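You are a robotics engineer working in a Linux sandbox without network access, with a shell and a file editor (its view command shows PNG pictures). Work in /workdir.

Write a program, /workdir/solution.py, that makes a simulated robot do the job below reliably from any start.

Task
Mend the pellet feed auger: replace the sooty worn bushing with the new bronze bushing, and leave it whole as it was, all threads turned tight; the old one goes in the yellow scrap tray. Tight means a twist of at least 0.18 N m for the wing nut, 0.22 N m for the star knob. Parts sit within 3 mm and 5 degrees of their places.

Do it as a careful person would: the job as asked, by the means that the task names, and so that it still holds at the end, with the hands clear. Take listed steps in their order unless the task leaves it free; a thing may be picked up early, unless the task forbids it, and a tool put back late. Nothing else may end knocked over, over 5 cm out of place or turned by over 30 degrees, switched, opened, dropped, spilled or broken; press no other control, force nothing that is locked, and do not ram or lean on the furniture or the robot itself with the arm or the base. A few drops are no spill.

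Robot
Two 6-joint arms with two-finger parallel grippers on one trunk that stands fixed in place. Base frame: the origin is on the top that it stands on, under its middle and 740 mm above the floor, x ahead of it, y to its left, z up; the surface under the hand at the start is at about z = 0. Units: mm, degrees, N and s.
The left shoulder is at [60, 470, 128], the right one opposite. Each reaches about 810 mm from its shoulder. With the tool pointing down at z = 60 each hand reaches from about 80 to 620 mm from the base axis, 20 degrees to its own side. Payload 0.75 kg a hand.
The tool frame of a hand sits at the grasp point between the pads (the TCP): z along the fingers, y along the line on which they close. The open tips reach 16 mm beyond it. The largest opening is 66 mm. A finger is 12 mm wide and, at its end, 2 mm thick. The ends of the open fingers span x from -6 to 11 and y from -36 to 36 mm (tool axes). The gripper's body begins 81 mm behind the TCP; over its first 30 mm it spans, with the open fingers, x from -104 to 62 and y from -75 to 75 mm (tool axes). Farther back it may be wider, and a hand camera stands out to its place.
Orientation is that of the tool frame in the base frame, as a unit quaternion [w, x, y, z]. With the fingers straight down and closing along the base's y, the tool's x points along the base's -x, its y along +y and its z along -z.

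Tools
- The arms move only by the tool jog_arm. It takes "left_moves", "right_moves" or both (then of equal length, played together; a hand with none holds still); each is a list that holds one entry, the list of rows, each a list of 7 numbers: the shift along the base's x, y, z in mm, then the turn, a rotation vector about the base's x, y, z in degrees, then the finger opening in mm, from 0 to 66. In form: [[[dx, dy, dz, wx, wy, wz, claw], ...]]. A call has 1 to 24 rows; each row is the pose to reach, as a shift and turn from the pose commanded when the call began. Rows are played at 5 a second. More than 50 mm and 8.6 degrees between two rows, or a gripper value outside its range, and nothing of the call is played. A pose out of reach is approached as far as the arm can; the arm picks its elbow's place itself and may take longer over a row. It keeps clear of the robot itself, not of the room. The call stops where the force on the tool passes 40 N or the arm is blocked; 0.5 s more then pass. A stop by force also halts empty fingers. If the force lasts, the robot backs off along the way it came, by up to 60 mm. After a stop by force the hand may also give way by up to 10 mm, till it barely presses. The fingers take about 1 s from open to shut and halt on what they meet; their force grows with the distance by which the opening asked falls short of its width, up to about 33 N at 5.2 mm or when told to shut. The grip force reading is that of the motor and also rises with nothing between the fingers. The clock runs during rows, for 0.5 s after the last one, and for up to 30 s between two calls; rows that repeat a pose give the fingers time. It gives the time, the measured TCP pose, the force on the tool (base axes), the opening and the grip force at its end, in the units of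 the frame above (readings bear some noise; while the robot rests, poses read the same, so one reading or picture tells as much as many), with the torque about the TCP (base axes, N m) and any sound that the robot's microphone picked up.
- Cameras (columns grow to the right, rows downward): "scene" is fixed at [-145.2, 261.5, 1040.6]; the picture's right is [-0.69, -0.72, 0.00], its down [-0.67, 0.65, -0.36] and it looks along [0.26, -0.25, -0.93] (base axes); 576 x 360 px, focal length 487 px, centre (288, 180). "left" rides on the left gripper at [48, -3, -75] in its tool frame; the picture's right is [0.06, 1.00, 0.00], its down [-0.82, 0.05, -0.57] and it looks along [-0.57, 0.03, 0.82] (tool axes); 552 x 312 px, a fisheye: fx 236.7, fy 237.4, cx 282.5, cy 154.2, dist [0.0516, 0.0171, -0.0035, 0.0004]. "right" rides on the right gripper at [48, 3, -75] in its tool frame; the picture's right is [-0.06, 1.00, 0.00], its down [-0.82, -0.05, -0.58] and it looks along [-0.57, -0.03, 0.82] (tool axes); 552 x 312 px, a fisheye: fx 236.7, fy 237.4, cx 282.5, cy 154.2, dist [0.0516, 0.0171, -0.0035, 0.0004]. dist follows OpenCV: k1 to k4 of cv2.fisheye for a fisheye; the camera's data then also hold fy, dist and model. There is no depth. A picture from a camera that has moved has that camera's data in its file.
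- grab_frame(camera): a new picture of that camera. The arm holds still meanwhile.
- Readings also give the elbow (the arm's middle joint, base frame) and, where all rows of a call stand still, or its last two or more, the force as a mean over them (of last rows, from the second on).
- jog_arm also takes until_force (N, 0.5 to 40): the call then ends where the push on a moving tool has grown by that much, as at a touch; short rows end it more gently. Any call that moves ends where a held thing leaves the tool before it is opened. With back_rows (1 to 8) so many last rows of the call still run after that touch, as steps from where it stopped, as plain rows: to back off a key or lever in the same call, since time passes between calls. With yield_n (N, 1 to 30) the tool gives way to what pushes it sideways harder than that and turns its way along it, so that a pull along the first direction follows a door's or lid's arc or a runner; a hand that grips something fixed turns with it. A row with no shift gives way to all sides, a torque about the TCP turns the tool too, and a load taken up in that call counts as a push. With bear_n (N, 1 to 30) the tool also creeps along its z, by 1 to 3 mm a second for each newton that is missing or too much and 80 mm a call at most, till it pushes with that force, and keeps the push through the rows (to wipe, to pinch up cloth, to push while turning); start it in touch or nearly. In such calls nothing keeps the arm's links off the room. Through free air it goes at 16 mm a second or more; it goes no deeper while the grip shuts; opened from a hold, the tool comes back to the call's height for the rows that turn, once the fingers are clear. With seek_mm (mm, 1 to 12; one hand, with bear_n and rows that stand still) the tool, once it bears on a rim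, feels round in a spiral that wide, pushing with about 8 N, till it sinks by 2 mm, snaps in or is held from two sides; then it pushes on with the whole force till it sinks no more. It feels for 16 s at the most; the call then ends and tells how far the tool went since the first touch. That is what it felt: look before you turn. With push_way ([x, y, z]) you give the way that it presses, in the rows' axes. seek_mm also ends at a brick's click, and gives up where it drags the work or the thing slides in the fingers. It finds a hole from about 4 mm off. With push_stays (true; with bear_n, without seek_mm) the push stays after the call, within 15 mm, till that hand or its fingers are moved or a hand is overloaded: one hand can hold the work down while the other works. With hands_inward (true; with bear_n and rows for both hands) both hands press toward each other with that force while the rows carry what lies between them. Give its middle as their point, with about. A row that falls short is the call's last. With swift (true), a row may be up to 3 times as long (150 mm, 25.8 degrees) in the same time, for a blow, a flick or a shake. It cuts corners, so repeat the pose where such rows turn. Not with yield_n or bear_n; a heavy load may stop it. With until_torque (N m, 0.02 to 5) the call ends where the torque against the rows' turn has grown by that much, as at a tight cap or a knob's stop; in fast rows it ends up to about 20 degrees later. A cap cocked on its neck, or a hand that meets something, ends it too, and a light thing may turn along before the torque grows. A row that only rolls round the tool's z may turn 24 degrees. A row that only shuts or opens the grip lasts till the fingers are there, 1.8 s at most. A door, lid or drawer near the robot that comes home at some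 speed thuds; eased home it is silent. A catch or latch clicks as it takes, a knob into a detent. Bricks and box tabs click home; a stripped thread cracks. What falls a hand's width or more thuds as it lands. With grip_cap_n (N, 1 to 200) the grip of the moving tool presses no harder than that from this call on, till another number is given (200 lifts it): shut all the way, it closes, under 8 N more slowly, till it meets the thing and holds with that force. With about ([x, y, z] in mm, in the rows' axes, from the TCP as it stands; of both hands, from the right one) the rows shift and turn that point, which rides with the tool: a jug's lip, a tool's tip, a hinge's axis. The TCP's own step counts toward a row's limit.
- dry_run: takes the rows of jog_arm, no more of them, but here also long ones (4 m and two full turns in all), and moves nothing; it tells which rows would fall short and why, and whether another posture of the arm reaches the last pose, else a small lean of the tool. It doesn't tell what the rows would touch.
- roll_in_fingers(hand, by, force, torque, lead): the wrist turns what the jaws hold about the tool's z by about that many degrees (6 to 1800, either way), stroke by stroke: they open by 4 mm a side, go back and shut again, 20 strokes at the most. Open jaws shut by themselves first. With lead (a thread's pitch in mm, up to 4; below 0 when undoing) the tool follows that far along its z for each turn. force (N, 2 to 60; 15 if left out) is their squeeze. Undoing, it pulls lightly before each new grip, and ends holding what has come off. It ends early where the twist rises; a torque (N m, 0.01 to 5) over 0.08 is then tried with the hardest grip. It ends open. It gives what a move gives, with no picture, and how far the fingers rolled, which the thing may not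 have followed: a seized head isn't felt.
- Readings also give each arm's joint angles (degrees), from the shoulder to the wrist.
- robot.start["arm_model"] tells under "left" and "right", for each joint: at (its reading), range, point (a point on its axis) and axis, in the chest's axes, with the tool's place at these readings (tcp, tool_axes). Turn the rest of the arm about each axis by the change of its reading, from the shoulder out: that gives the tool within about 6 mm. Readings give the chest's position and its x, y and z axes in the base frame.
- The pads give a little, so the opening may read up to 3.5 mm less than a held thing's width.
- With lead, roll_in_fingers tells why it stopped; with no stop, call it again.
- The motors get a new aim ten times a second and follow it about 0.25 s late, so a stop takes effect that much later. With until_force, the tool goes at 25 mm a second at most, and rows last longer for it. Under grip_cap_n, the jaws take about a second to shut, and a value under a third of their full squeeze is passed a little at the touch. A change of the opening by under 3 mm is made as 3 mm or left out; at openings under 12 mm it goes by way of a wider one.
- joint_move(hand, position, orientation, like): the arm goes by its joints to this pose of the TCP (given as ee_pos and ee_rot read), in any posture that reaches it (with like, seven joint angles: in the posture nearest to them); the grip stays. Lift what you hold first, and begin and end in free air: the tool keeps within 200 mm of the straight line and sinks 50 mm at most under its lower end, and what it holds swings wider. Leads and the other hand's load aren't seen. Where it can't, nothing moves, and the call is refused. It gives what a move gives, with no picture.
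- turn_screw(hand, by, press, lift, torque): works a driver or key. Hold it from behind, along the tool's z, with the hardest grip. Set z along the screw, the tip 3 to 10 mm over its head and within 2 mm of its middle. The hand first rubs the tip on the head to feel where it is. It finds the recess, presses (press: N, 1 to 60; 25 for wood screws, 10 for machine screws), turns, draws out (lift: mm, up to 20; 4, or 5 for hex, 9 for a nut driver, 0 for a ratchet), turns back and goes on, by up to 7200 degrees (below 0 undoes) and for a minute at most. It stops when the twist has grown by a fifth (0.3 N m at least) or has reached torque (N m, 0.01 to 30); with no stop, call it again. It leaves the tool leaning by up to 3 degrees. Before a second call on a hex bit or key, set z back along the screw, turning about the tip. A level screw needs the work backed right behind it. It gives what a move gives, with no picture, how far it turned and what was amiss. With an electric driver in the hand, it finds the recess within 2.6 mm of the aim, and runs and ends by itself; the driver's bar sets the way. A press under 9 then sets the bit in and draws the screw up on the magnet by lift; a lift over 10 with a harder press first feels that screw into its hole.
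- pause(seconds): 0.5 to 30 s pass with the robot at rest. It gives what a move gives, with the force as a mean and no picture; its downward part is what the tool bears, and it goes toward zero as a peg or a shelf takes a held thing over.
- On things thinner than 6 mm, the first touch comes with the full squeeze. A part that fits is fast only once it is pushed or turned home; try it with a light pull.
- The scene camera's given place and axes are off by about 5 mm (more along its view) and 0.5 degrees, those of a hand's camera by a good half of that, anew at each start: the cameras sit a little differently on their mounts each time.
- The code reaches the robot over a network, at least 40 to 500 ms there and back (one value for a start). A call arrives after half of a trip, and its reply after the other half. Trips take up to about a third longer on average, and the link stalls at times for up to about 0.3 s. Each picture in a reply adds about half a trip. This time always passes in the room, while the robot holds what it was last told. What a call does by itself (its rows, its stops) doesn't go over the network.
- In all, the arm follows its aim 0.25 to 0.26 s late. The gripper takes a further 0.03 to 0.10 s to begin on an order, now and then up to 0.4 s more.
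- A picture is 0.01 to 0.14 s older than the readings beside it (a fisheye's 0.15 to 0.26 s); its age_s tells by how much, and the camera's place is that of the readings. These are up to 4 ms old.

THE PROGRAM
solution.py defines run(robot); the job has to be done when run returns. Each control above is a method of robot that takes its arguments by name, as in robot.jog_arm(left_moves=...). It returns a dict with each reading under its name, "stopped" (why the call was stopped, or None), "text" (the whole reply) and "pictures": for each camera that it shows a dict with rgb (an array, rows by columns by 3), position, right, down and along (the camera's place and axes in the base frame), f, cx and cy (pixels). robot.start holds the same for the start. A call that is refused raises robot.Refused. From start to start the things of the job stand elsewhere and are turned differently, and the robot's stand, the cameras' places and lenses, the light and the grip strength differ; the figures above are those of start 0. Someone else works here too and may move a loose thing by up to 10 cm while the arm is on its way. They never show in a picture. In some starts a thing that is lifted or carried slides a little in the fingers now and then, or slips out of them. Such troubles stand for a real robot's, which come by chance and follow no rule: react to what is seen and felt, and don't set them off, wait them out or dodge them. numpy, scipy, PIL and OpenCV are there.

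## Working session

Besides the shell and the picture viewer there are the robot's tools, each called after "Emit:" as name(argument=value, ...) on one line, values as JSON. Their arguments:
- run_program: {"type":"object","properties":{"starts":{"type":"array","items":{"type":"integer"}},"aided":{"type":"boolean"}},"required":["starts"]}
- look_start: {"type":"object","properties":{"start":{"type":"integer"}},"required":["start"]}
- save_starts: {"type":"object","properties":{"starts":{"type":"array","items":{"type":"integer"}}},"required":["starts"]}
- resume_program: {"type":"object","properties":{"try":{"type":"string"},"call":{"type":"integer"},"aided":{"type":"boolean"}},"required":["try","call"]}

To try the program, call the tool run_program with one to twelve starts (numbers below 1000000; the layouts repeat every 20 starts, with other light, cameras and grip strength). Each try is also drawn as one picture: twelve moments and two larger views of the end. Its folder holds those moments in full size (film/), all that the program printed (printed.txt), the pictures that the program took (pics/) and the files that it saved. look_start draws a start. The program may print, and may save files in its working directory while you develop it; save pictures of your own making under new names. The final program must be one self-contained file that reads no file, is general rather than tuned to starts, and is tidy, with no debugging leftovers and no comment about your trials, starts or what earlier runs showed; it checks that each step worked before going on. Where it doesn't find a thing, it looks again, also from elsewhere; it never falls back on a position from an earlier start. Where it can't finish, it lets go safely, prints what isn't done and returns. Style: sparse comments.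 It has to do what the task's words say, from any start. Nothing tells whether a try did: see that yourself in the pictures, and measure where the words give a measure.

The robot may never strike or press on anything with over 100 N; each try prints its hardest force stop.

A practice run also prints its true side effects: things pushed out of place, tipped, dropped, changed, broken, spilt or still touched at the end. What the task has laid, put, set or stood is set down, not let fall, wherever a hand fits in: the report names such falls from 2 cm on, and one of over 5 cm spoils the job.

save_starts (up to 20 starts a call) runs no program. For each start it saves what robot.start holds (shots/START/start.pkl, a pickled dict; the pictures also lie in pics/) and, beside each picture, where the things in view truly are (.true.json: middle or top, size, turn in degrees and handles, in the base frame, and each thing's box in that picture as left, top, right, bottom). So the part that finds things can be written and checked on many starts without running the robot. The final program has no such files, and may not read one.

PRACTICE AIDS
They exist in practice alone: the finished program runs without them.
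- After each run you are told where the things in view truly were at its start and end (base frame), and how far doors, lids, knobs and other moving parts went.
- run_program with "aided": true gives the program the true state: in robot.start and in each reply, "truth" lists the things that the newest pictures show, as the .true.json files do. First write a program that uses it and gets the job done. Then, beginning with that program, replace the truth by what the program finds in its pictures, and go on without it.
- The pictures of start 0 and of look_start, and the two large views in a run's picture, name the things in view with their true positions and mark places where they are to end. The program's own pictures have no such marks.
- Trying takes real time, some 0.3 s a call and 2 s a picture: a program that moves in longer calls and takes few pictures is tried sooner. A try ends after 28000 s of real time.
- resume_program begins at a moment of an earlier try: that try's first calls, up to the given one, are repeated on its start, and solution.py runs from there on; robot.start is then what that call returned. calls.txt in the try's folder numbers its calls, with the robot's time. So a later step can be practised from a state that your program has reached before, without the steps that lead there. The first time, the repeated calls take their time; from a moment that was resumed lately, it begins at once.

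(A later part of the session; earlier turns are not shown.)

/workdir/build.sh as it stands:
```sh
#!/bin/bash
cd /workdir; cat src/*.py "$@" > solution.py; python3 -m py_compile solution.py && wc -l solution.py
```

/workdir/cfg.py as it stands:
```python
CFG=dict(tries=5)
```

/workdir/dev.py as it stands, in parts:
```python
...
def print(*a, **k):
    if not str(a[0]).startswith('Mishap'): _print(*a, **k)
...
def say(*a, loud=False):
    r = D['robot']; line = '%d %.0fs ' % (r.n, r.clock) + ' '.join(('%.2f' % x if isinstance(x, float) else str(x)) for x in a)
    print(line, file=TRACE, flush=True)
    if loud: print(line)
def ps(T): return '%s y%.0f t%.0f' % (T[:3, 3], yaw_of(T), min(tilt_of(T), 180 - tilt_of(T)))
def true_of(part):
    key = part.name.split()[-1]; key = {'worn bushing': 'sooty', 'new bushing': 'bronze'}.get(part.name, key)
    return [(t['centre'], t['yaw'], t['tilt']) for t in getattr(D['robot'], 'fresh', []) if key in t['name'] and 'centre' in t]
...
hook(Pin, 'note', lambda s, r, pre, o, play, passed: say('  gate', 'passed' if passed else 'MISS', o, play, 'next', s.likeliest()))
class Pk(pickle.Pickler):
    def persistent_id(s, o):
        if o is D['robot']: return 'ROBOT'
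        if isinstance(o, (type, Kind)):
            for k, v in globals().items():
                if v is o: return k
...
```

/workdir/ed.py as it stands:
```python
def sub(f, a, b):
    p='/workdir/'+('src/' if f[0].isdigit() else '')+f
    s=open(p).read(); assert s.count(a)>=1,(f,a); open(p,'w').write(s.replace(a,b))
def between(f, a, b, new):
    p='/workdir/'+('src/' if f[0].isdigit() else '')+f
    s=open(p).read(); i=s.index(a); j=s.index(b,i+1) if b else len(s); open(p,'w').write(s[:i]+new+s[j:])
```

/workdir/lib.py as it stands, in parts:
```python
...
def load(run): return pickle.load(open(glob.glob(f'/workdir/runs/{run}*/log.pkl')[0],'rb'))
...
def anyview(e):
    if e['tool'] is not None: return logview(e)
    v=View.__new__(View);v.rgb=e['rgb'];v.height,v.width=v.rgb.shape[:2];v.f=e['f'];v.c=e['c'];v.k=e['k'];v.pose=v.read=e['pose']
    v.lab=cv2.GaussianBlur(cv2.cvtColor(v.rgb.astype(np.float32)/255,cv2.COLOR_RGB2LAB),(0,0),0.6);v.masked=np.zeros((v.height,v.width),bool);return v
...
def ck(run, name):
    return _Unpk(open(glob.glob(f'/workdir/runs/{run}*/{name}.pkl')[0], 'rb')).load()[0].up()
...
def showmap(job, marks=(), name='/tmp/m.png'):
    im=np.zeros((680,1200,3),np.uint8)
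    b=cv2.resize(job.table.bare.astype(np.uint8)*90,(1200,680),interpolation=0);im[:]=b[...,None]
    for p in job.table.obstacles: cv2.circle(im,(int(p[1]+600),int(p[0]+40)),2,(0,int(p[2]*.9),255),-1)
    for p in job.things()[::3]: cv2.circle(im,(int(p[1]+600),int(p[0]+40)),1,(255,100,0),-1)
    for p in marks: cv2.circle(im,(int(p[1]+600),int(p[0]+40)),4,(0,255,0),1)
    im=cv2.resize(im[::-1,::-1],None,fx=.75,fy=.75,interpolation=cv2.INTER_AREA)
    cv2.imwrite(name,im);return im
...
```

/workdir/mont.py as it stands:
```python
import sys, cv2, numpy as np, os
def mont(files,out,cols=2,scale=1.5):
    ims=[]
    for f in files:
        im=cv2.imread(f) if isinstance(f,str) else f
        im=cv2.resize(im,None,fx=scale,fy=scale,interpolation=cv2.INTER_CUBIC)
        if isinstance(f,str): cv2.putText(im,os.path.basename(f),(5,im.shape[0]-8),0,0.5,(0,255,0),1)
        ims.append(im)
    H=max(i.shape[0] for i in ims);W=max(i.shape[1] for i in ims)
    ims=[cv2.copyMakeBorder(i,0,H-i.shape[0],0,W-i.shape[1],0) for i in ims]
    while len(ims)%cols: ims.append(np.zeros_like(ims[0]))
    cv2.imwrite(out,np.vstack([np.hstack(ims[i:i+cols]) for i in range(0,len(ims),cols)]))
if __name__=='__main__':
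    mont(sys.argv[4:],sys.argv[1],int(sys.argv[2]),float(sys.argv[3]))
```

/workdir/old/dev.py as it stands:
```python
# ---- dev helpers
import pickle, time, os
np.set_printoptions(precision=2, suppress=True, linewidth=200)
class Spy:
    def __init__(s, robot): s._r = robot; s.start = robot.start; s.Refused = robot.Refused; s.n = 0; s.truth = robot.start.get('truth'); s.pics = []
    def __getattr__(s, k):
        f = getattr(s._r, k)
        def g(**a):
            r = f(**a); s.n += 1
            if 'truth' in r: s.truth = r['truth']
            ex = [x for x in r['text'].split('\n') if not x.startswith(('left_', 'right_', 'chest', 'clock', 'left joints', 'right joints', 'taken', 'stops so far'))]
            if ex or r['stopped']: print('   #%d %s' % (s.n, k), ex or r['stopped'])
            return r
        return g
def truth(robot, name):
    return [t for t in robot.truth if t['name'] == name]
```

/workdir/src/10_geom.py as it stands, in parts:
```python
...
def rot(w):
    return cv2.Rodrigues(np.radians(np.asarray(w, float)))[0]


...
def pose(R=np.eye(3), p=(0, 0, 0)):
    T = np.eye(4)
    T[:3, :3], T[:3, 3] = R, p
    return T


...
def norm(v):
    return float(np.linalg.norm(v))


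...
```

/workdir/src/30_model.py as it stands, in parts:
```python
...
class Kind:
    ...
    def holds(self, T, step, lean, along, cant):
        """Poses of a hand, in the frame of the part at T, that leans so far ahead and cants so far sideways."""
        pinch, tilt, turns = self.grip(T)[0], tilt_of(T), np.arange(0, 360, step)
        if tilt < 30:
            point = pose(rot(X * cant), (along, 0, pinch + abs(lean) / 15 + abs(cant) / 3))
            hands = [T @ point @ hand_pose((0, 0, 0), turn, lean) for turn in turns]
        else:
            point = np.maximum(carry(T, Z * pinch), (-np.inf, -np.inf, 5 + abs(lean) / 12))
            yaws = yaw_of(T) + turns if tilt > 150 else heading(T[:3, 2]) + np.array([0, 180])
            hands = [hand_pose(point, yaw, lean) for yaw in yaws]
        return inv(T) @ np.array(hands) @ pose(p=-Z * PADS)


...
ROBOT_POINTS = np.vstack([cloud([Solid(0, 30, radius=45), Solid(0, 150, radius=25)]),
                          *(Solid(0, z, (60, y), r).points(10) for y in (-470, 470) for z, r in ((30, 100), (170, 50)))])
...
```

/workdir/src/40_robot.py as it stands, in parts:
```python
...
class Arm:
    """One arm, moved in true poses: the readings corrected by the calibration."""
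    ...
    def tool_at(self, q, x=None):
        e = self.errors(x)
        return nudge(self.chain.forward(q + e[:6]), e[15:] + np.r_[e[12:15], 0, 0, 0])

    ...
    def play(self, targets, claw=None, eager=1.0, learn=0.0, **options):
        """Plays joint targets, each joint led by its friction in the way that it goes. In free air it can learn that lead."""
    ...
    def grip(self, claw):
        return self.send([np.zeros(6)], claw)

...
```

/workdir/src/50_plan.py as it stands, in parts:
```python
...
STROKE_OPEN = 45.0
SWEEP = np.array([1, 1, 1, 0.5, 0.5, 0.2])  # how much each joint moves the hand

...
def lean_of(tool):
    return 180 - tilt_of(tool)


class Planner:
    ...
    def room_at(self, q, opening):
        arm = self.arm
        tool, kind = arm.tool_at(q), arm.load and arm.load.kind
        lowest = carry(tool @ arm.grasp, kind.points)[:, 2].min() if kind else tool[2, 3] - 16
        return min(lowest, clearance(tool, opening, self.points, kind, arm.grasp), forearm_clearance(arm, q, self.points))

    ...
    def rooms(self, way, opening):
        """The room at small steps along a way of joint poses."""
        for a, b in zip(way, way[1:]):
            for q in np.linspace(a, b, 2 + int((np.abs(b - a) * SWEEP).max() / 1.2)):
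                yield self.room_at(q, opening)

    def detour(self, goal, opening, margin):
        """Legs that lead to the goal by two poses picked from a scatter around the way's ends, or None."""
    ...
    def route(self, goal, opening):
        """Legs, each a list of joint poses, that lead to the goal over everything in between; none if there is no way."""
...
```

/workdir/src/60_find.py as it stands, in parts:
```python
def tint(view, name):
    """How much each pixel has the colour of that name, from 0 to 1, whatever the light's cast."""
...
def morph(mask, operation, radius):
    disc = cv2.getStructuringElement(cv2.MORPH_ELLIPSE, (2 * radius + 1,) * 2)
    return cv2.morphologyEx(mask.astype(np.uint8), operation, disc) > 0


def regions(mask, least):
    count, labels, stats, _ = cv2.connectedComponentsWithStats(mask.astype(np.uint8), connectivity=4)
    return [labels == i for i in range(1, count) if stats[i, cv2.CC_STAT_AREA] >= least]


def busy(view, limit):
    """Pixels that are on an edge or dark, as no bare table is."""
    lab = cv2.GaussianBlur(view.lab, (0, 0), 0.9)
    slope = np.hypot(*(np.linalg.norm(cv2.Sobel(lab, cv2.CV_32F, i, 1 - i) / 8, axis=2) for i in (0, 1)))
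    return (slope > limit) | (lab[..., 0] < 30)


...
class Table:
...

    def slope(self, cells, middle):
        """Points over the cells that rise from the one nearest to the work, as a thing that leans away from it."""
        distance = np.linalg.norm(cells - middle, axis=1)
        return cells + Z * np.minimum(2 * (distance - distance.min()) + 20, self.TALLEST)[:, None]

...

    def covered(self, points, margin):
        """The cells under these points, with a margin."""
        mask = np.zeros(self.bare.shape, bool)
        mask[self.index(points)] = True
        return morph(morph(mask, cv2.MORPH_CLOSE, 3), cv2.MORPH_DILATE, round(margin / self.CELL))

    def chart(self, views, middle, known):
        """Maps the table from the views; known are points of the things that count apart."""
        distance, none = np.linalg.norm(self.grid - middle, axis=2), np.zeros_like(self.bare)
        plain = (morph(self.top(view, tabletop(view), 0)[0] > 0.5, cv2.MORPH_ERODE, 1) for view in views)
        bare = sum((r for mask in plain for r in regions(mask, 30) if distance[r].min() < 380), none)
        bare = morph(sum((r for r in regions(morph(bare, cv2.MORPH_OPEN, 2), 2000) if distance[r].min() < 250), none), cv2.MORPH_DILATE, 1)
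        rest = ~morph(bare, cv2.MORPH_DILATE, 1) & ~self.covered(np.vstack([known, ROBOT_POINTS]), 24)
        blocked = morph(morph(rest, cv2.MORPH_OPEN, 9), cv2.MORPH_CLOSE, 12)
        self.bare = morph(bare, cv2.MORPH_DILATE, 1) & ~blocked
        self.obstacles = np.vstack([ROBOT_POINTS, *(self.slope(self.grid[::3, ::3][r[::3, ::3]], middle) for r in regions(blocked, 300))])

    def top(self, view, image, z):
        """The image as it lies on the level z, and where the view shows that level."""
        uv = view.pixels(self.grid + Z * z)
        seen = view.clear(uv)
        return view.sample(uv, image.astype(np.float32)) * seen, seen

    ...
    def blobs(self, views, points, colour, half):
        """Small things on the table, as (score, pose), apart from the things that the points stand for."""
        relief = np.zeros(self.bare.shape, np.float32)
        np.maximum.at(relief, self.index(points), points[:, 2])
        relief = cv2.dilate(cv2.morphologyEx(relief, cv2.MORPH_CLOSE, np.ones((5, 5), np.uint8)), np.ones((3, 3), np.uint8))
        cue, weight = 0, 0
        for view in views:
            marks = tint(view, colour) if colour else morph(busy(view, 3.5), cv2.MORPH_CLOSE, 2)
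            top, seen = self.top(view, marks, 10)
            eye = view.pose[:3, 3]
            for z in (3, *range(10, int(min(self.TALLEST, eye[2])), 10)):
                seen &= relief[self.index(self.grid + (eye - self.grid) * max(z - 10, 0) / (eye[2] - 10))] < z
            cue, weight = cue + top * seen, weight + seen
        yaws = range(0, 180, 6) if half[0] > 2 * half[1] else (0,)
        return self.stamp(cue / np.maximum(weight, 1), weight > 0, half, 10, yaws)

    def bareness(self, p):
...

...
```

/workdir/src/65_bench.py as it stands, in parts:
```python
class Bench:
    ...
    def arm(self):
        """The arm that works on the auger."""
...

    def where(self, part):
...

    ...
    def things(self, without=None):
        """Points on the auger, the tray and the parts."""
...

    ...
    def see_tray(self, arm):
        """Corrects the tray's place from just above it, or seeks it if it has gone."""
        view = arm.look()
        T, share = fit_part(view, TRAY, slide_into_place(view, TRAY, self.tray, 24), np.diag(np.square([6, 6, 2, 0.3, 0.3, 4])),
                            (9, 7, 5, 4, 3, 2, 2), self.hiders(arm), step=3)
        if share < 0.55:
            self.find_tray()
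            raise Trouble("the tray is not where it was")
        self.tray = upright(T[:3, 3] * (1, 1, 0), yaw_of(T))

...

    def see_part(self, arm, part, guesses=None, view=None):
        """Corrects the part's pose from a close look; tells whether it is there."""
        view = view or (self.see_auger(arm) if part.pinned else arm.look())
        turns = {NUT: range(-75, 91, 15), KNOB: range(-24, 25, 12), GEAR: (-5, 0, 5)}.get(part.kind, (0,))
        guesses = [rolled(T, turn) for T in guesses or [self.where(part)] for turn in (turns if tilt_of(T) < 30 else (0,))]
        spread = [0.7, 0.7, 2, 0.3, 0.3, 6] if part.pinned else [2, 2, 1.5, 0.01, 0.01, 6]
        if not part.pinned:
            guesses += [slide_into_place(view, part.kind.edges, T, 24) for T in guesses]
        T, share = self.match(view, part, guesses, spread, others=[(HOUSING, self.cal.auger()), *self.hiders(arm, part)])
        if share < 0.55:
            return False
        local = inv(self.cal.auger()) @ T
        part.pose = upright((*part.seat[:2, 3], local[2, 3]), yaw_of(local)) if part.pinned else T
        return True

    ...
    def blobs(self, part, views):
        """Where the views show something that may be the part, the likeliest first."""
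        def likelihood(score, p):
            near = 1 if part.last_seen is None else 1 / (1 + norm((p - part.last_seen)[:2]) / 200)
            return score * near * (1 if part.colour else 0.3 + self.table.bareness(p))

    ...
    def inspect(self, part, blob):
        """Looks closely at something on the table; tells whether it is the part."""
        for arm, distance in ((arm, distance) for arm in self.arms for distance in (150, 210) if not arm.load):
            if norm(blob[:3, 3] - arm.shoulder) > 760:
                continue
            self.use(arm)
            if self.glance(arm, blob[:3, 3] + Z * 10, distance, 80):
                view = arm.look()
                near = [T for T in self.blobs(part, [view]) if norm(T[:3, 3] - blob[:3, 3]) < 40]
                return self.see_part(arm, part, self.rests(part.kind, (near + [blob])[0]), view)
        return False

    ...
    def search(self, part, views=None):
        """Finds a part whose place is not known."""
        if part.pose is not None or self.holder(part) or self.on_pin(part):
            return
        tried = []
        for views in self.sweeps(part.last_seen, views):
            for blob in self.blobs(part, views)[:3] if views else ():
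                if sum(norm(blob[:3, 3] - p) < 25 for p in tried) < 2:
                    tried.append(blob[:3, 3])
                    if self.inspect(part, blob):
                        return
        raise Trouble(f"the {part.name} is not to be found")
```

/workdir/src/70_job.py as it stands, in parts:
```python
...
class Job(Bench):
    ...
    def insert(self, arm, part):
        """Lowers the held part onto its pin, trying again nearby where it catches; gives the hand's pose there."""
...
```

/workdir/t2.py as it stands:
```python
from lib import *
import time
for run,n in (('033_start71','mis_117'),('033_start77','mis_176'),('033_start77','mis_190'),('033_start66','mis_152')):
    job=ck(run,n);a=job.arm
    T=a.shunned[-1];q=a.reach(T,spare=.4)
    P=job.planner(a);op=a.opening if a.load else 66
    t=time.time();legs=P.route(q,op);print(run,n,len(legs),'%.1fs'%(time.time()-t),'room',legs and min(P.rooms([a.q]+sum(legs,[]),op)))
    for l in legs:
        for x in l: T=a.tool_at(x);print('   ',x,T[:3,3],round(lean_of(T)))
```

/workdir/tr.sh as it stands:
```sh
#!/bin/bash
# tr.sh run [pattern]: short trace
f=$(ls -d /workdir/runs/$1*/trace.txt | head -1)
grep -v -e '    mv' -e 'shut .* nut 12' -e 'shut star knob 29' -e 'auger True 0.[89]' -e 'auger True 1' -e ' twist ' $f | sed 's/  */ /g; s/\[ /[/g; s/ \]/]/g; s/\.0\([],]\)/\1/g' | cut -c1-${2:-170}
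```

```bash
cd /workdir && python3 - <<'E'
from ed import *
between('50_plan.py', "    def detour(self", "    def route(self", '''    def detour(self, goal, opening, margin):
        """Legs that lead to the goal by two poses picked from a scatter around the way's ends, or None."""
        def free(*way):
            return all(room >= margin for room in self.rooms(way, opening))

        def handy(q):
            tool = self.arm.tool_at(q)
            return lean_of(tool) < 50 and (np.abs(tool[:3, 3]) < (500, 560, 400)).all() and self.room_at(q, opening) > margin + 12

        start, scatter = self.arm.q, np.random.default_rng(0).normal(size=(400, 6)) * (22, 10, 22, 15, 20, 25)
        firsts, lasts = ([q for q in np.clip([Arm.HOME, *(end + scatter)], *Arm.LIMITS.T) if handy(q) and free(end, q)] for end in (start, goal))
        ways = sorted(([start, a, b, goal] for a in firsts for b in lasts), key=lambda way: np.linalg.norm(np.diff(way, axis=0) * SWEEP, axis=1).sum())
        return next(([[q] for q in way[1:]] for way in ways[:100] + ways[100::1 + len(ways) // 300] if free(*way[1:3])), None)

''')
E
python3 t2.py; cat plansim.py
```

```text
033_start71 mis_117 3 8.8s room 10.843015086954836
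    [ 69.27  -0.84  99.24  -4.12 113.7    6.39] [161.64 242.11 215.01] 31
    [ 42.33 -18.   138.34  18.08  82.58  16.22] [133.62 320.01 104.45] 28
    [ 19.64 -11.32 139.2   -0.13  60.28   5.99] [260.89 399.54  52.21] 7
033_start77 mis_176 3 23.6s room 4.5697950575248
    [ 76.    11.8   89.37  12.54 108.37  52.22] [ 98.66 155.07 184.37] 32
    [ 42.23 -16.41 138.48  -0.64  79.09  29.06] [177.03 370.    88.58] 21
    [ 34.84 -16.02 142.91   0.38  58.62  -3.79] [220.34 359.52  55.38] 5
033_start77 mis_190 3 6.9s room 17.755907369597708
    [ 39.65 -14.85 145.88  14.87  73.72  73.13] [127.73 353.07  60.74] 28
    [ 59.96 -18.   118.69  13.17  88.69  -0.25] [135.7  253.23 185.56] 15
    [ 67.65  -4.48 106.79   0.75  77.72 -23.19] [184.51 167.06 170.57] 0
033_start66 mis_152 3 7.9s room 9.780235381303655
    [ 54.16   6.42  81.66   7.32  81.78 -12.86] [293.57 108.54 234.13] 12
    [ 40.21 -18.   139.11  19.16  75.86  -1.92] [150.21 314.51  94.18] 24
    [ 17.53 -12.51 139.97   0.95  53.56 -12.15] [278.89 400.68  52.01] 1
# offline check of the planner on all layouts, using the true places
from lib import *
import time
def things(n):
    th=json.load(open(f'/workdir/shots/{n}/pics/000_scene.true.json'))['things']
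    for c in ('left','right'):
        for t in json.load(open(f'/workdir/shots/{n}/pics/000_{c}.true.json'))['things']:
            if t['name'] not in [u['name'] for u in th]: th.append(t)
    return {t['name']:t for t in th}
exec(open('/workdir/stub.py').read().replace('J.arm=J.arms[int(t[\'centre\'][1]<-20)]','J.arms.sort(key=lambda a:norm(a.shoulder-t["centre"]))'))
class R:
    Refused=Exception
def desc(W): return '%.0f/%.0f'%(yaw_of(W),np.degrees(np.arcsin(W[2,0]))*-1)+('c%.0f'%np.degrees(np.arcsin(W[2,1])) if abs(W[2,1])>.02 else '')
def world(n):
    if isinstance(n,str): J=ck(n,'ck_1')
    else:
        r=R();r.start=pickle.load(open(f'shots/{n}/start.pkl','rb'));J=Job(r);th=things(n)
        if n==1: th['yellow scrap tray']=dict(centre=[120,180,0],yaw=90)
        if n==14: th['yellow scrap tray']=dict(centre=[166,-105,0],yaw=0)
        set_truth(J,th)
    log=[]
    def pick(arm,part,places):
        h=J.hold(arm,part,places);assert h is not None;log.append(arm.name[0]+desc(J.where(part)@h)+('a%.0f'%carry(h,Z*12)[0] if part is J.plate else ''));arm.load,arm.grasp=part,inv(h);arm.opening=part.kind.grip(part.pose)[1]
        part.lifted_at,part.pose,part.pinned=part.tilt(),None,False
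    def unscrew(arm,part,places):
        h=J.planner(arm,part).hold(part.kind,J.where(part),35,places,True);log.append(desc(J.where(part)@h));arm.load,arm.grasp=part,inv(upright((0,0,0),-yaw_of(h))@h);arm.opening=part.kind.width
        part.pose,part.pinned=None,False
    def set_down(arm,places):
        T=J.planner(arm).place_for_load(places);log.append('>%d,%d %s;'%(*T[:2,3],desc(T@inv(arm.grasp))));arm.load.pose=T;arm.load=None
    def fit(part):
        arm=J.fetch(part,J.seats(part),[J.arm]);set_down(arm,J.seats(part));part.pose=inv(J.cal.auger())@part.pose;part.pinned=True
    J.pick,J.unscrew,J.set_down,J.fit=pick,unscrew,set_down,fit;J.hover=J.see_tray=lambda *a:None
    return J,log
if __name__=='__main__':
  for n in [a if "_" in a else int(a) for a in sys.argv[1:]]:
    J,log=world(n);t0=time.time()
    for what,step,args in J.steps()[1:-1]:
        if args and args[0] is J.new and J.new.pose is None: continue
        try: step(*args)
        except Exception as e: log.append('FAIL %s %r'%(what,e));break
    print(n,'%.0fs'%(time.time()-t0),*log)
```

```bash
cd /workdir && python3 - <<'E'
from ed import *
sub('50_plan.py', "np.random.default_rng(0).normal(", "CHANCE.normal(")
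sub('50_plan.py', "SWEEP = np.array", "CHANCE = np.random.default_rng(0)\nSWEEP = np.array")
sub('60_find.py', "            marks = tint(view, colour) if colour else morph(busy(view, 3.5), cv2.MORPH_CLOSE, 2)\n            top, seen = self.top(view, marks, 10)", "            marks = morph(busy(view, 3.5), cv2.MORPH_CLOSE, 2)\n            top, seen = self.top(view, np.maximum(tint(view, colour), 0.4 * marks) if colour else marks, 10)")
sub('65_bench.py', '''            for blob in self.blobs(part, views)[:3] if views else ():
                if sum(norm(blob[:3, 3] - p) < 25 for p in tried) < 2:
                    tried.append(blob[:3, 3])
                    if self.inspect(part, blob):
                        return
''', '''            fresh = [T for T in self.blobs(part, views) if sum(norm(T[:3, 3] - p) < 25 for p in tried) < 2] if views else []
            for blob in fresh[:3]:
                tried.append(blob[:3, 3])
                if self.inspect(part, blob):
                    return
''')
E
cat > t3.py <<'E'
from lib import *
import re
for d in sorted(glob.glob('runs/03[03]_*')+glob.glob('runs/02[6-9]_*')):
    run=d.split('/')[1]
    try: job=ck(run,'ck_1' if glob.glob(d+'/ck_1.pkl') else 'mis_107');L=load(run)
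    except Exception as e: continue
    m=re.search(r'blobs new bushing \[([^\]]*)\]',open(d+'/trace.txt').read());idx=[int(i) for i in m.group(1).split(',')]
    views=[anyview(L[i]) for i in idx];p=job.new.pose[:3,3] if job.new.pose is not None else np.array([126,110,0])
    pts=np.vstack([job.things(job.new),job.table.obstacles]);out=[]
    for vs,col in ((views,'bronze'),(views[1:],'bronze'),(views,None)):
        f=job.table.blobs(vs,pts,col,np.array([17,17.]))
        out.append(' '.join(('*' if norm((T[:3,3]-p)[:2])<25 else '')+'%.2f'%s for s,T in f[:5]))
    print(run,' | '.join(out))
E
python3 t3.py
```

```text
026_start54 *0.48 0.20 0.20 0.19 0.18 | *0.55 0.23 0.23 0.20 0.19 | *0.64 0.51 0.49 0.46 0.46
026_start56 *0.36 0.25 0.21 0.19 0.19 | *0.42 0.21 0.20 0.19 0.19 | 0.62 *0.58 0.52 0.49 0.49
026_start61 *0.46 0.30 0.26 0.19 0.17 | *0.41 0.30 0.25 0.22 0.20 | 0.76 *0.60 0.42 0.42 0.40
030_start54 *0.48 0.20 0.20 0.19 0.19 | *0.55 0.26 0.22 0.20 0.18 | *0.65 0.56 0.51 0.50 0.48
030_start56 *0.40 0.29 0.25 0.21 0.21 | *0.46 0.29 0.21 0.20 0.19 | 0.73 0.63 *0.59 0.52 0.49
030_start61 *0.62 0.23 0.23 0.20 0.20 | *0.62 0.22 0.20 0.19 0.18 | *0.77 0.48 0.47 0.47 0.43
033_start65 *0.52 0.31 0.30 0.26 0.25 | *0.50 0.31 0.26 0.24 0.24 | 0.79 0.74 *0.74 0.52 0.52
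033_start66 0.51 0.30 0.22 0.20 0.20 | 0.47 0.21 0.21 0.20 0.20 | 0.77 0.74 0.51 0.48 0.46
033_start69 *0.64 0.21 0.21 0.21 0.19 | *0.63 0.22 0.19 0.19 0.18 | *0.79 0.54 0.49 0.48 0.46
033_start71 *0.35 0.27 0.26 0.23 0.21 | *0.55 0.21 0.19 0.17 0.17 | 0.64 0.53 0.53 *0.51 0.40
033_start72 *0.48 0.27 0.24 0.23 0.22 | *0.51 0.28 0.23 0.20 0.20 | 0.68 *0.66 0.59 0.55 0.48
033_start77 *0.52 0.23 0.23 0.22 0.20 | *0.54 0.19 0.18 0.18 0.18 | *0.74 0.65 0.57 0.52 0.52
```

```bash
cd /workdir && python3 - <<'E'
from ed import *
sub('dev.py', "class Pk(", '''_travel = Arm.travel
RNG = np.random.default_rng(1)
def travel(arm, way, claw=None):
    left = CFG.get('drop', {})
    name = arm.load and arm.load.name
    if left.get(name) and arm.load.lifted_at < 30 and len(way) == 1 and norm((arm.tool_at(way[0]) - arm.tool)[:2, 3]) > 60 and arm.tool[2, 3] > 100:
        f = left[name].pop(0)
        mid = arm.q + (way[0] - arm.q) * f; n = 7
        qs = [arm.q + (mid - arm.q) * min(1.15, (i + 1) / 6) for i in range(n)]
        r = arm.play(qs, [0] * (n - 2) + [min(66, arm.opening + 14)] * 2)
        say('DROP', name, ps(arm.tool @ arm.grasp), loud=True)
        return arm.grip(0)
    return _travel(arm, way, claw)
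Arm.travel = travel
class Pk(''')
sub('dev.py', "'sooty', 'new bushing'", "'sooty', 'new bushing'")
E
grep STEP runs/030_start54/trace.txt | tr '\n' ';'; echo; grep STEP runs/033_start69/trace.txt | tr '\n' ';'; echo "CFG=dict(resume=('030_start54',1),last=1,tries=4,drop={'star knob':[.6]})" > cfg.py; ./build.sh dev.py
```

```text
0 0s STEP 0 find the auger, the tray and the new bushing;37 52s STEP 1 take off the star knob;102 159s STEP 2 take off the drive gear;126 187s STEP 3 take off the second wing nut;200 302s STEP 4 take off the first wing nut;267 411s STEP 5 take off the retainer plate;290 445s STEP 6 put the worn bushing in the tray;316 482s STEP 7 fit the new bushing;348 524s STEP 8 fit the retainer plate;378 565s STEP 9 fit the first wing nut;447 684s STEP 10 fit the second wing nut;520 806s STEP 11 fit the drive gear;554 844s STEP 12 fit the star knob;621 956s STEP 13 clear the hands;
0 0s STEP 0 find the auger, the tray and the new bushing;36 60s STEP 1 take off the star knob;101 184s STEP 2 take off the drive gear;122 215s STEP 3 take off the second wing nut;189 341s STEP 4 take off the first wing nut;250 459s STEP 5 take off the retainer plate;272 495s STEP 6 put the worn bushing in the tray;297 537s STEP 7 fit the new bushing;325 584s STEP 8 fit the retainer plate;354 628s STEP 9 fit the first wing nut;424 766s STEP 10 fit the second wing nut;490 896s STEP 11 fit the drive gear;520 938s STEP 12 fit the star knob;585 1063s STEP 13 clear the hands;1943 solution.py
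```

```bash
cd /workdir && echo "CFG=dict(resume=('030_start54',7),tries=6,drop={'new bushing':[.5,.6],'retainer plate':[.4],'first wing nut':[.5,.4],'second wing nut':[.6],'drive gear':[.5],'star knob':[.5,.5]})" > cfg.py; ./build.sh dev.py
```

```text
1943 solution.py
```

Emit:
resume_program(try="030_start54", call=316, aided=true)

```text
start 54: the program ran to its end; ended at 649 s after 62 calls; force stops 0; side effects: none; picture: runs/034_start54/film.png
truly, at the start (base frame, mm): new bronze bushing middle [129.0, 98.0, 12.0], turned -89.0 degrees; retainer plate middle [235.0, 60.0, 111.0], turned -90.0 degrees; drive gear middle [235.0, 60.0, 143.0], turned -90.0 degrees; wing nut middle [235.0, 115.0, 126.0], turned -90.0 degrees; wing nut middle [235.0, 5.0, 126.0], turned -90.0 degrees; star knob middle [235.0, 60.0, 164.0], turned -90.0 degrees; yellow scrap tray inside top [166.0, -105.0, 4.0], turned -121.0 degrees; leaflet middle [434.0, 33.0, 133.0], turned -106.0 degrees; yellow scrap tray middle [166.0, -105.0, 13.0], turned -121.0 degrees
truly, at the end (base frame, mm): new bronze bushing middle [-64.0, 66.0, 16.0], turned -41.0 degrees; retainer plate middle [298.0, 448.0, 5.0], turned 2.0 degrees; drive gear middle [163.0, 250.0, 7.0], turned -89.0 degrees; wing nut middle [358.0, 370.0, 10.0], turned -5.0 degrees; sooty worn bushing middle [173.0, -95.0, 16.0], turned -151.0 degrees; yellow scrap tray inside top [166.0, -105.0, 4.0], turned -121.0 degrees; yellow scrap tray middle [166.0, -105.0, 13.0], turned -121.0 degrees; leaflet middle [441.0, 27.0, 133.0], turned -108.0 degrees
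327 498s MISHAP 7 the fingers missed the new bushing
349 540s DROP new bushing [177.7  65.3 173.9] y-34 t4
350 542s MISHAP 7 the new bushing slipped out of the fingers
376 589s MISHAP 7 no hand can bring the new bushing to its place
377 619s MISHAP 7 no hand can bring the new bushing to its place
377 619s FAILED 7 fit the new bushing Trouble('gave up')
real 199 s, cpu 139 s
```

```bash
cd /workdir && ./tr.sh 034 190 | head -60; sed -n 1,24p runs/034_start54/trace.txt | grep mv | sed 's/  */ /g; s/\[ /[/g' | cut -c1-150
```

```text
316 482s STEP 7 fit the new bushing
321 492s pic 0 part new bushing [120.2 91. 0.7] y-0 t0 moved [0.2 -0. -0.5 -0. 0. -0.] n 2 share 0.99 [([129, 98, 12], -89, 0)]
327 498s shut new bushing 0.00
327 498s MISHAP 7 the fingers missed the new bushing
334 515s blobs new bushing [1] [120. 108.] [-16. -52.] [236. 420.] [108. 372.] [148. 416.]
337 520s blobs new bushing [2] [120. 104.] [184. -108.] [120. -132.] [140. -44.] [92. -188.]
337 520s pic 2 part new bushing [119.9 104.3 0.4] y0 t0 moved [-0.1 0.3 0.4 -0. 0. 0.] n 100 share 0.87 [([127, 112, 12], -82, 0)]
342 531s pic 3 part new bushing [119.2 105.3 1.1] y0 t0 moved [0.1 -0.3 0.7 -0. 0. 0.] n 2 share 0.96 [([127, 112, 12], -82, 0)]
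344 534s shut new bushing 30.60
347 536s pic 4 held new bushing [-8.3 -0.1 30.8] y73 t23 moved [-0.5 -0. 0.5 -0.1 1. -0.3] n 1 share 1.00 [([126, 113, 46], -81, 0)]
349 540s ! jog_arm ['heard: thud, thud']
349 540s DROP new bushing [177.7 65.3 173.9] y-34 t4
350 542s MISHAP 7 the new bushing slipped out of the fingers
354 546s blobs new bushing [5] [208. -100.] [140. -72.] [396. 228.] [76. -368.] [176. -152.]
357 550s blobs new bushing [6] [204. -92.] [176. -152.] [112. -132.] [136. -76.]
357 550s pic 6 part new bushing [202.2 -93.1 9.1] y-30 t60 moved [-8.5 -3.4 9.1 15.6 58.6 -27.1] n 100 share 0.47 [([-64, 66, 16], -41, 90)]
362 558s blobs new bushing [7] [204. -92.] [136. -76.] [288. -132.] [176. -152.] [80. -368.]
362 558s pic 7 part new bushing [155.6 -63.9 8.7] y152 t60 moved [17.8 13.8 8.7 -77.2 19.4 133.7] n 100 share 0.39 [([-64, 66, 16], -41, 90)]
367 572s blobs new bushing [8] [184. 252.] [236. 236.]
367 572s pic 8 part new bushing [428.9 223.4 8.9] y164 t60 moved [16.2 -5.4 8.9 -82.7 11.9 143.2] n 100 share 0.40 [([-64, 66, 16], -41, 90)]
372 585s blobs new bushing [9] [204. -96.] [140. -72.] [176. -152.] [40. 368.] [-40. 416.]
376 589s blobs new bushing [10] [208. -92.] [172. -152.] [112. -128.] [132. -80.]
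376 589s pic 10 part new bushing [198.7 -99.9 9.5] y-37 t60 moved [-11.8 -10.6 9.5 19.2 57.9 -33.2] n 100 share 0.62 [([-64, 66, 16], -41, 90)]
376 589s MISHAP 7 no hand can bring the new bushing to its place
377 619s MISHAP 7 no hand can bring the new bushing to its place
377 619s MISHAP 7 no hand can bring the new bushing to its place
377 619s MISHAP 7 no hand can bring the new bushing to its place
377 619s FAILED 7 fit the new bushing Trouble('gave up')
Traceback (most recent call last):
 File "solution.py", line 1934, in run
 if job.attempt(traced, arguments, CFG.get('tries', 8)): raise Trouble('gave up')
 ^^^^^^^^^^^^^^^^^^^^^^^^
<run_path>.Trouble: gave up
317 484s mv [155.5 -67.8 112.8] y-152 t12 err [0.3 -0.5 1.2 -0.2 -0.1 0. ] op 52.00 F [4.4 -20.9 2.1] tw 0.04
318 488s mv [120.8 97.6 148.6] y90 t42 err [-0.2 -0.1 1.9 -0.3 0.2 -0.1] op 52.00 F [1.8 -9. -0.3] tw -0.06
319 490s mv [119.9 97.3 65.8] y90 t42 err [-1.2 -0.2 -1.1 0.3 0. -0.2] op 52.00 F [1.9 0. 2. ] tw 0.05
322 493s mv [120.3 99.1 29.5] y90 t42 err [0.1 0. -1.9 0.3 -0.3 -0. ] op 52.00 F [-1.2 -1.2 2.5] tw -0.09
323 494s mv [118.6 98.6 32.4] y90 t42 err [-1.5 -0.5 1. -0.5 0.3 0. ] op 52.00 F [1.5 -8.2 -5.2] tw 0.04
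324 495s mv [121.8 97.4 34. ] y91 t42 err [1.6 -1.6 2.6 -0.3 0. 0.8] op 52.00 F [-0.2 6.7 2. ] tw -0.05
325 496s mv [119.6 100. 30.5] y90 t42 err [-0.5 1. -1. 0.1 0.2 0.3] op 52.00 F [-0.7 -1.6 1.8] tw 0.01
326 497s mv [119.4 96.3 33. ] y90 t42 err [-0.8 -2.7 1.6 -0.1 0.3 -0. ] op 52.00 F [-0.4 4.2 0.8] tw -0.04
328 500s mv [121. 93. 36.1] y90 t43 err [0.2 -0.2 0.1 0. 0.1 0.1] op 13.90 F [-0.3 0.7 -0.1] tw -0.06
329 500s mv [121.1 93.1 56.8] y91 t43 err [0.2 0. 0.8 -0.3 0.3 0.4] op 13.90 F [1.4 -1.3 -3.7] tw 0.04
330 510s mv [28.2 103.6 98.9] y46 t44 err [0.8 1.3 0.7 0.2 0. 0.3] op 65.50 F [-0.5 0.8 -6.5] tw 0.07
331 513s mv [123.4 84.2 181.8] y-17 t23 err [3. 0.4 -1.2 0.1 -0.2 0.4] op 65.50 F [-3.8 11.7 -3.4] tw 0.00
332 514s mv [152.5 81. 241.9] y-25 t20 err [2.4 2. -0.9 0.3 -0.3 0.5] op 65.50 F [-4.4 11.9 -5.3] tw -0.01
335 518s mv [130.7 133.8 81.9] y-105 t25 err [0.4 0.4 1.9 0.4 0.1 0.2] op 65.50 F [3.8 -8.5 -1. ] tw 0.04
338 525s mv [131.2 134.5 121.8] y-105 t24 err [0.6 0.5 0.1 0.4 0.1 0.5] op 51.60 F [1.2 -1. -5.9] tw 0.05
339 528s mv [123.1 109.4 146.6] y76 t24 err [2. -0. -0.2 0.1 0. 0.4] op 51.60 F [-1.9 7.8 -2.2] tw 0.03
340 530s mv [120.9 110.3 68.5] y75 t24 err [-0.3 1.1 1.6 0.3 -0.1 -0.2] op 51.60 F [-0.4 -1.3 4.6] tw -0.08
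```

View /workdir/runs/034_start54/film.png

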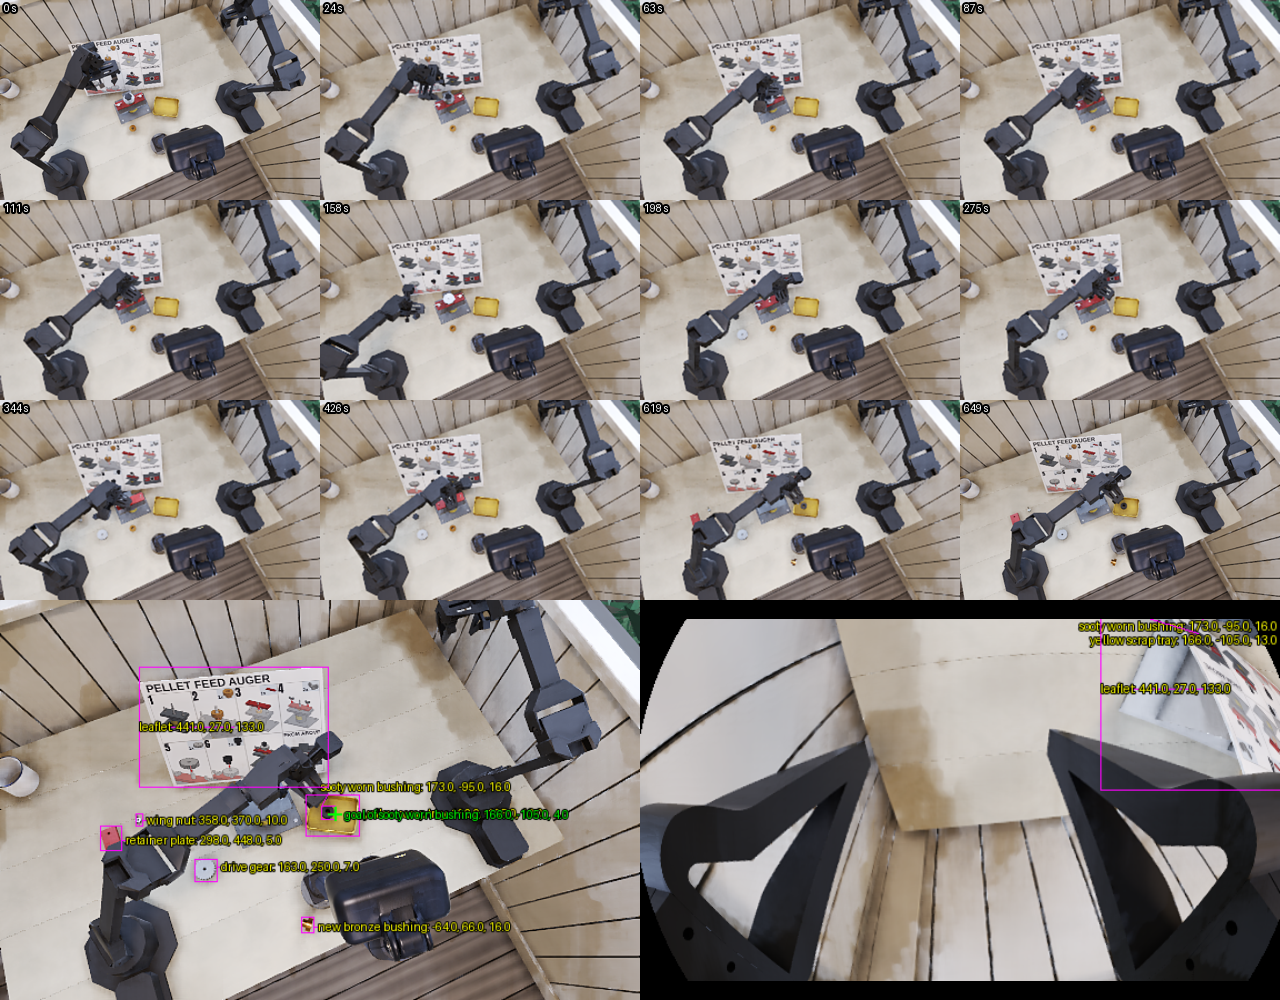

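```bash
cd /workdir && cat > t4.py <<'E'
from lib import *
for run in sys.argv[1:]:
    last=None
    for i,e in enumerate(load(run)):
        for t in e['truth'] or []:
            if t['name']=='leaflet' and (t['centre'],t['yaw'])!=last: last=(t['centre'],t['yaw']);print(run,i,e['tag'],last, t.get('size'))
E
python3 t4.py 034 030_start54 030_start56 033_start66 033_start69 033_start72; awk '$1>=362 && $1<=373' runs/034_start54/trace.txt | grep -v pic| sed 's/  */ /g; s/\[ /[/g' | cut -c1-150; python3 - <<'E'
import sys; sys.path.insert(0,'/workdir')
from lib import *
job=ck('034','mis_350');m=showmap(job,[(434,33),(396,228)]);L=load('034')
cv2.imwrite('/tmp/a.png',np.vstack([m,cv2.resize(np.hstack([L[i]['rgb'][:,:,::-1] for i in (8,10)]),(900,254))]))
E
```

```text
034 0 321 ([434.0, 33.0, 133.0], -106.0) [420.0, 193.0, 265.0]
034 8 367 ([440.0, 27.0, 133.0], -108.0) [420.0, 193.0, 265.0]
034 9 372 ([441.0, 27.0, 133.0], -108.0) [420.0, 193.0, 265.0]
030_start54 1 9 ([434.0, 33.0, 133.0], -106.0) [420.0, 193.0, 265.0]
030_start56 1 9 ([474.0, 128.0, 133.0], -82.0) [420.0, 193.0, 265.0]
033_start66 0 scene ([483.0, 138.0, 133.0], -81.0) [420.0, 193.0, 265.0]
033_start69 1 9 ([483.0, 54.0, 133.0], -104.0) [420.0, 193.0, 265.0]
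033_start72 0 scene ([361.0, 177.0, 133.0], -96.0) [420.0, 193.0, 265.0]
362 558s blobs new bushing [7] [204. -92.] [136. -76.] [288. -132.] [176. -152.] [80. -368.]
363 565s mv [152.3 23.3 330. ] y-136 t10 err [0.3 0.2 -1.5 0. -0.1 0.3] op 65.50 F [5.3 -17.3 10. ] tw 0.01
364 568s mv [402.1 314.8 318.8] y55 t35 err [1. 0.3 -1.4 0.2 0.5 0.2] op 65.50 F [14.1 -3. 5.4] tw 0.03
365 571s mv [418.5 261.5 81.2] y55 t35 err [2. -0.6 1.2 0.1 -0.1 0.3] op 65.40 F [-8.6 2.7 2.1] tw -0.02
367 572s blobs new bushing [8] [184. 252.] [236. 236.]
368 579s mv [403.8 312.7 320.7] y55 t35 err [0.4 -0.7 -0.9 0. 0.1 -0. ] op 65.50 F [-12.1 1.6 -7.8] tw 0.03
369 582s mv [206.7 71.8 323. ] y6 t20 err [-0.9 0.5 0.3 0.2 -0. 0.1] op 65.50 F [-5.1 10.4 -7.2] tw -0.04
370 584s mv [208.6 70.1 241.3] y6 t20 err [1. -0.9 -1.4 0.1 0. 0.2] op 65.50 F [6.8 -13.7 6.1] tw -0.01
372 585s blobs new bushing [9] [204. -96.] [140. -72.] [176. -152.] [40. 368.] [-40. 416.]
373 587s mv [196.7 -59.5 171.5] y-76 t10 err [-0.9 -1.8 2. 0. -0.1 -0.1] op 65.50 F [-3.6 15.2 -3.1] tw 0.01
```

View /tmp/a.png

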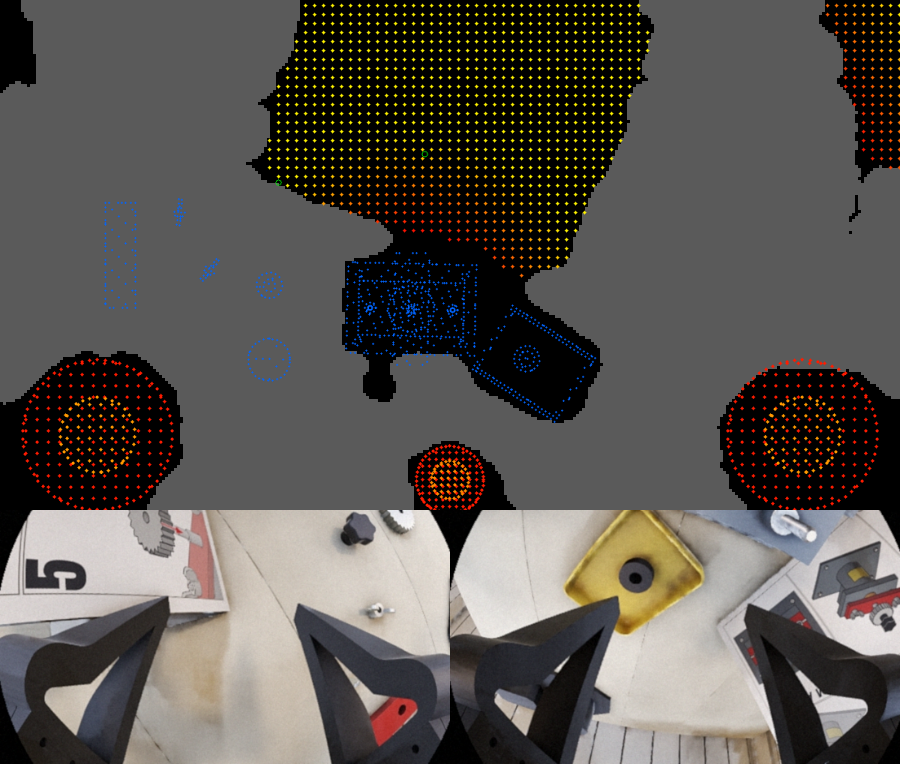

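```bash
cd /workdir && cat stub.py; python3 - <<'E'
from ed import *
between('60_find.py', "    def slope(self", "    def covered(self", '''    def heap(self, blocked):
        """Points on the top and sides of what covers these cells: it leans back where it faces the robot, else it is sheer."""
        soft = cv2.GaussianBlur(blocked.astype(np.float32), (0, 0), 6)
        rim, (ahead, aside) = blocked & ~morph(blocked, cv2.MORPH_ERODE, 3), np.gradient(soft)
        foot = blocked & ~morph(blocked, cv2.MORPH_ERODE, 1) & (ahead > 1.2 * np.abs(aside))
        height = np.minimum(15 + 2.7 * self.CELL * cv2.distanceTransform((~foot).astype(np.uint8), cv2.DIST_L2, 5), self.TALLEST)
        layers = [(blocked, height), *((rim & (height > z), 0 * height + z) for z in np.arange(15, self.TALLEST, 30))]
        return np.vstack([(self.grid + Z * z[..., None])[::3, ::3][where[::3, ::3]] for where, z in layers])

    def assume_full(self, middle):
        """Until the table is charted, takes it for a pit with the work at its bottom."""
        cells = self.cells(16)
        height = 2 * np.linalg.norm(cells - middle, axis=1) - 160
        self.obstacles = (cells + Z * np.minimum(height, self.TALLEST)[:, None])[height > 20]

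''')
sub('60_find.py', "self.obstacles = np.vstack([ROBOT_POINTS, *(self.slope(self.grid[::3, ::3][r[::3, ::3]], middle) for r in regions(blocked, 300))])", "self.obstacles = np.vstack([ROBOT_POINTS, self.heap(sum(regions(blocked, 300), none))])")
sub('65_bench.py', "score * near * (1 if part.colour else 0.3 + self.table.bareness(p))", "score * near * (0.3 + self.table.bareness(p))")
sub('30_model.py', "point = pose(rot(X * cant), (along, 0, pinch + abs(lean) / 15 + abs(cant) / 3))", "lift = (abs(lean) / 15 if self.pitch else max(-lean, 0) / 11) + abs(cant) / 3\n            point = pose(rot(X * cant), (along, 0, pinch + lift))")
sub('65_bench.py', "def see_part(self, arm, part, guesses=None, view=None):", "def see_part(self, arm, part, guesses=None, view=None, least=0.55):")
sub('65_bench.py', "        if share < 0.55:\n            return False\n        local", "        if share < least:\n            return False\n        local")
sub('65_bench.py', "(near + [blob])[0]), view)", "(near + [blob])[0]), view, 0.7)")
E
echo "CFG=dict(last=0,tries=2)" > cfg.py; ./build.sh dev.py
```

```text
def set_truth(J,th):
    t=th['retainer plate'];J.cal.x[:3]=*t['centre'][:2],t['yaw']
    J.arm=J.arms[int(t['centre'][1]<-20)]
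    if 'new bronze bushing' in th: J.new.pose=upright((*th['new bronze bushing']['centre'][:2],0))
    if 'yellow scrap tray' in th: t=th['yellow scrap tray'];J.tray=upright((*t['centre'][:2],0),t['yaw'])
    g=J.table.grid;b=(np.abs(g[...,1])<540)&(g[...,0]<500)&(np.linalg.norm(g,axis=2)>50)
    pts=[Solid(0,150,radius=25).points(),Solid(0,30,radius=45).points()]
    for s in (1,-1): b&=np.linalg.norm(g-(60,470*s,0),axis=2)>105;pts+=[Solid(0,30,(60,470*s),100).points(10),Solid(0,170,(60,470*s),50).points(10)]
    if 'leaflet' in th:
        t=th['leaflet'];T=upright((*t['centre'][:2],0),t['yaw']);L=carry(inv(T),g);b&=~((np.abs(L[...,0])<215)&(np.abs(L[...,1])<100))
        P=carry(T,block(-210,210,-96,96,0,265).points(10));d=np.linalg.norm(P[:,:2]-J.cal.x[:2],axis=1);P[:,2]*=np.clip(1.5*(d-d.min())+20,0,270)/265;pts.append(P)
    J.table.bare=b;J.table.obstacles=np.vstack(pts)
1950 solution.py
```

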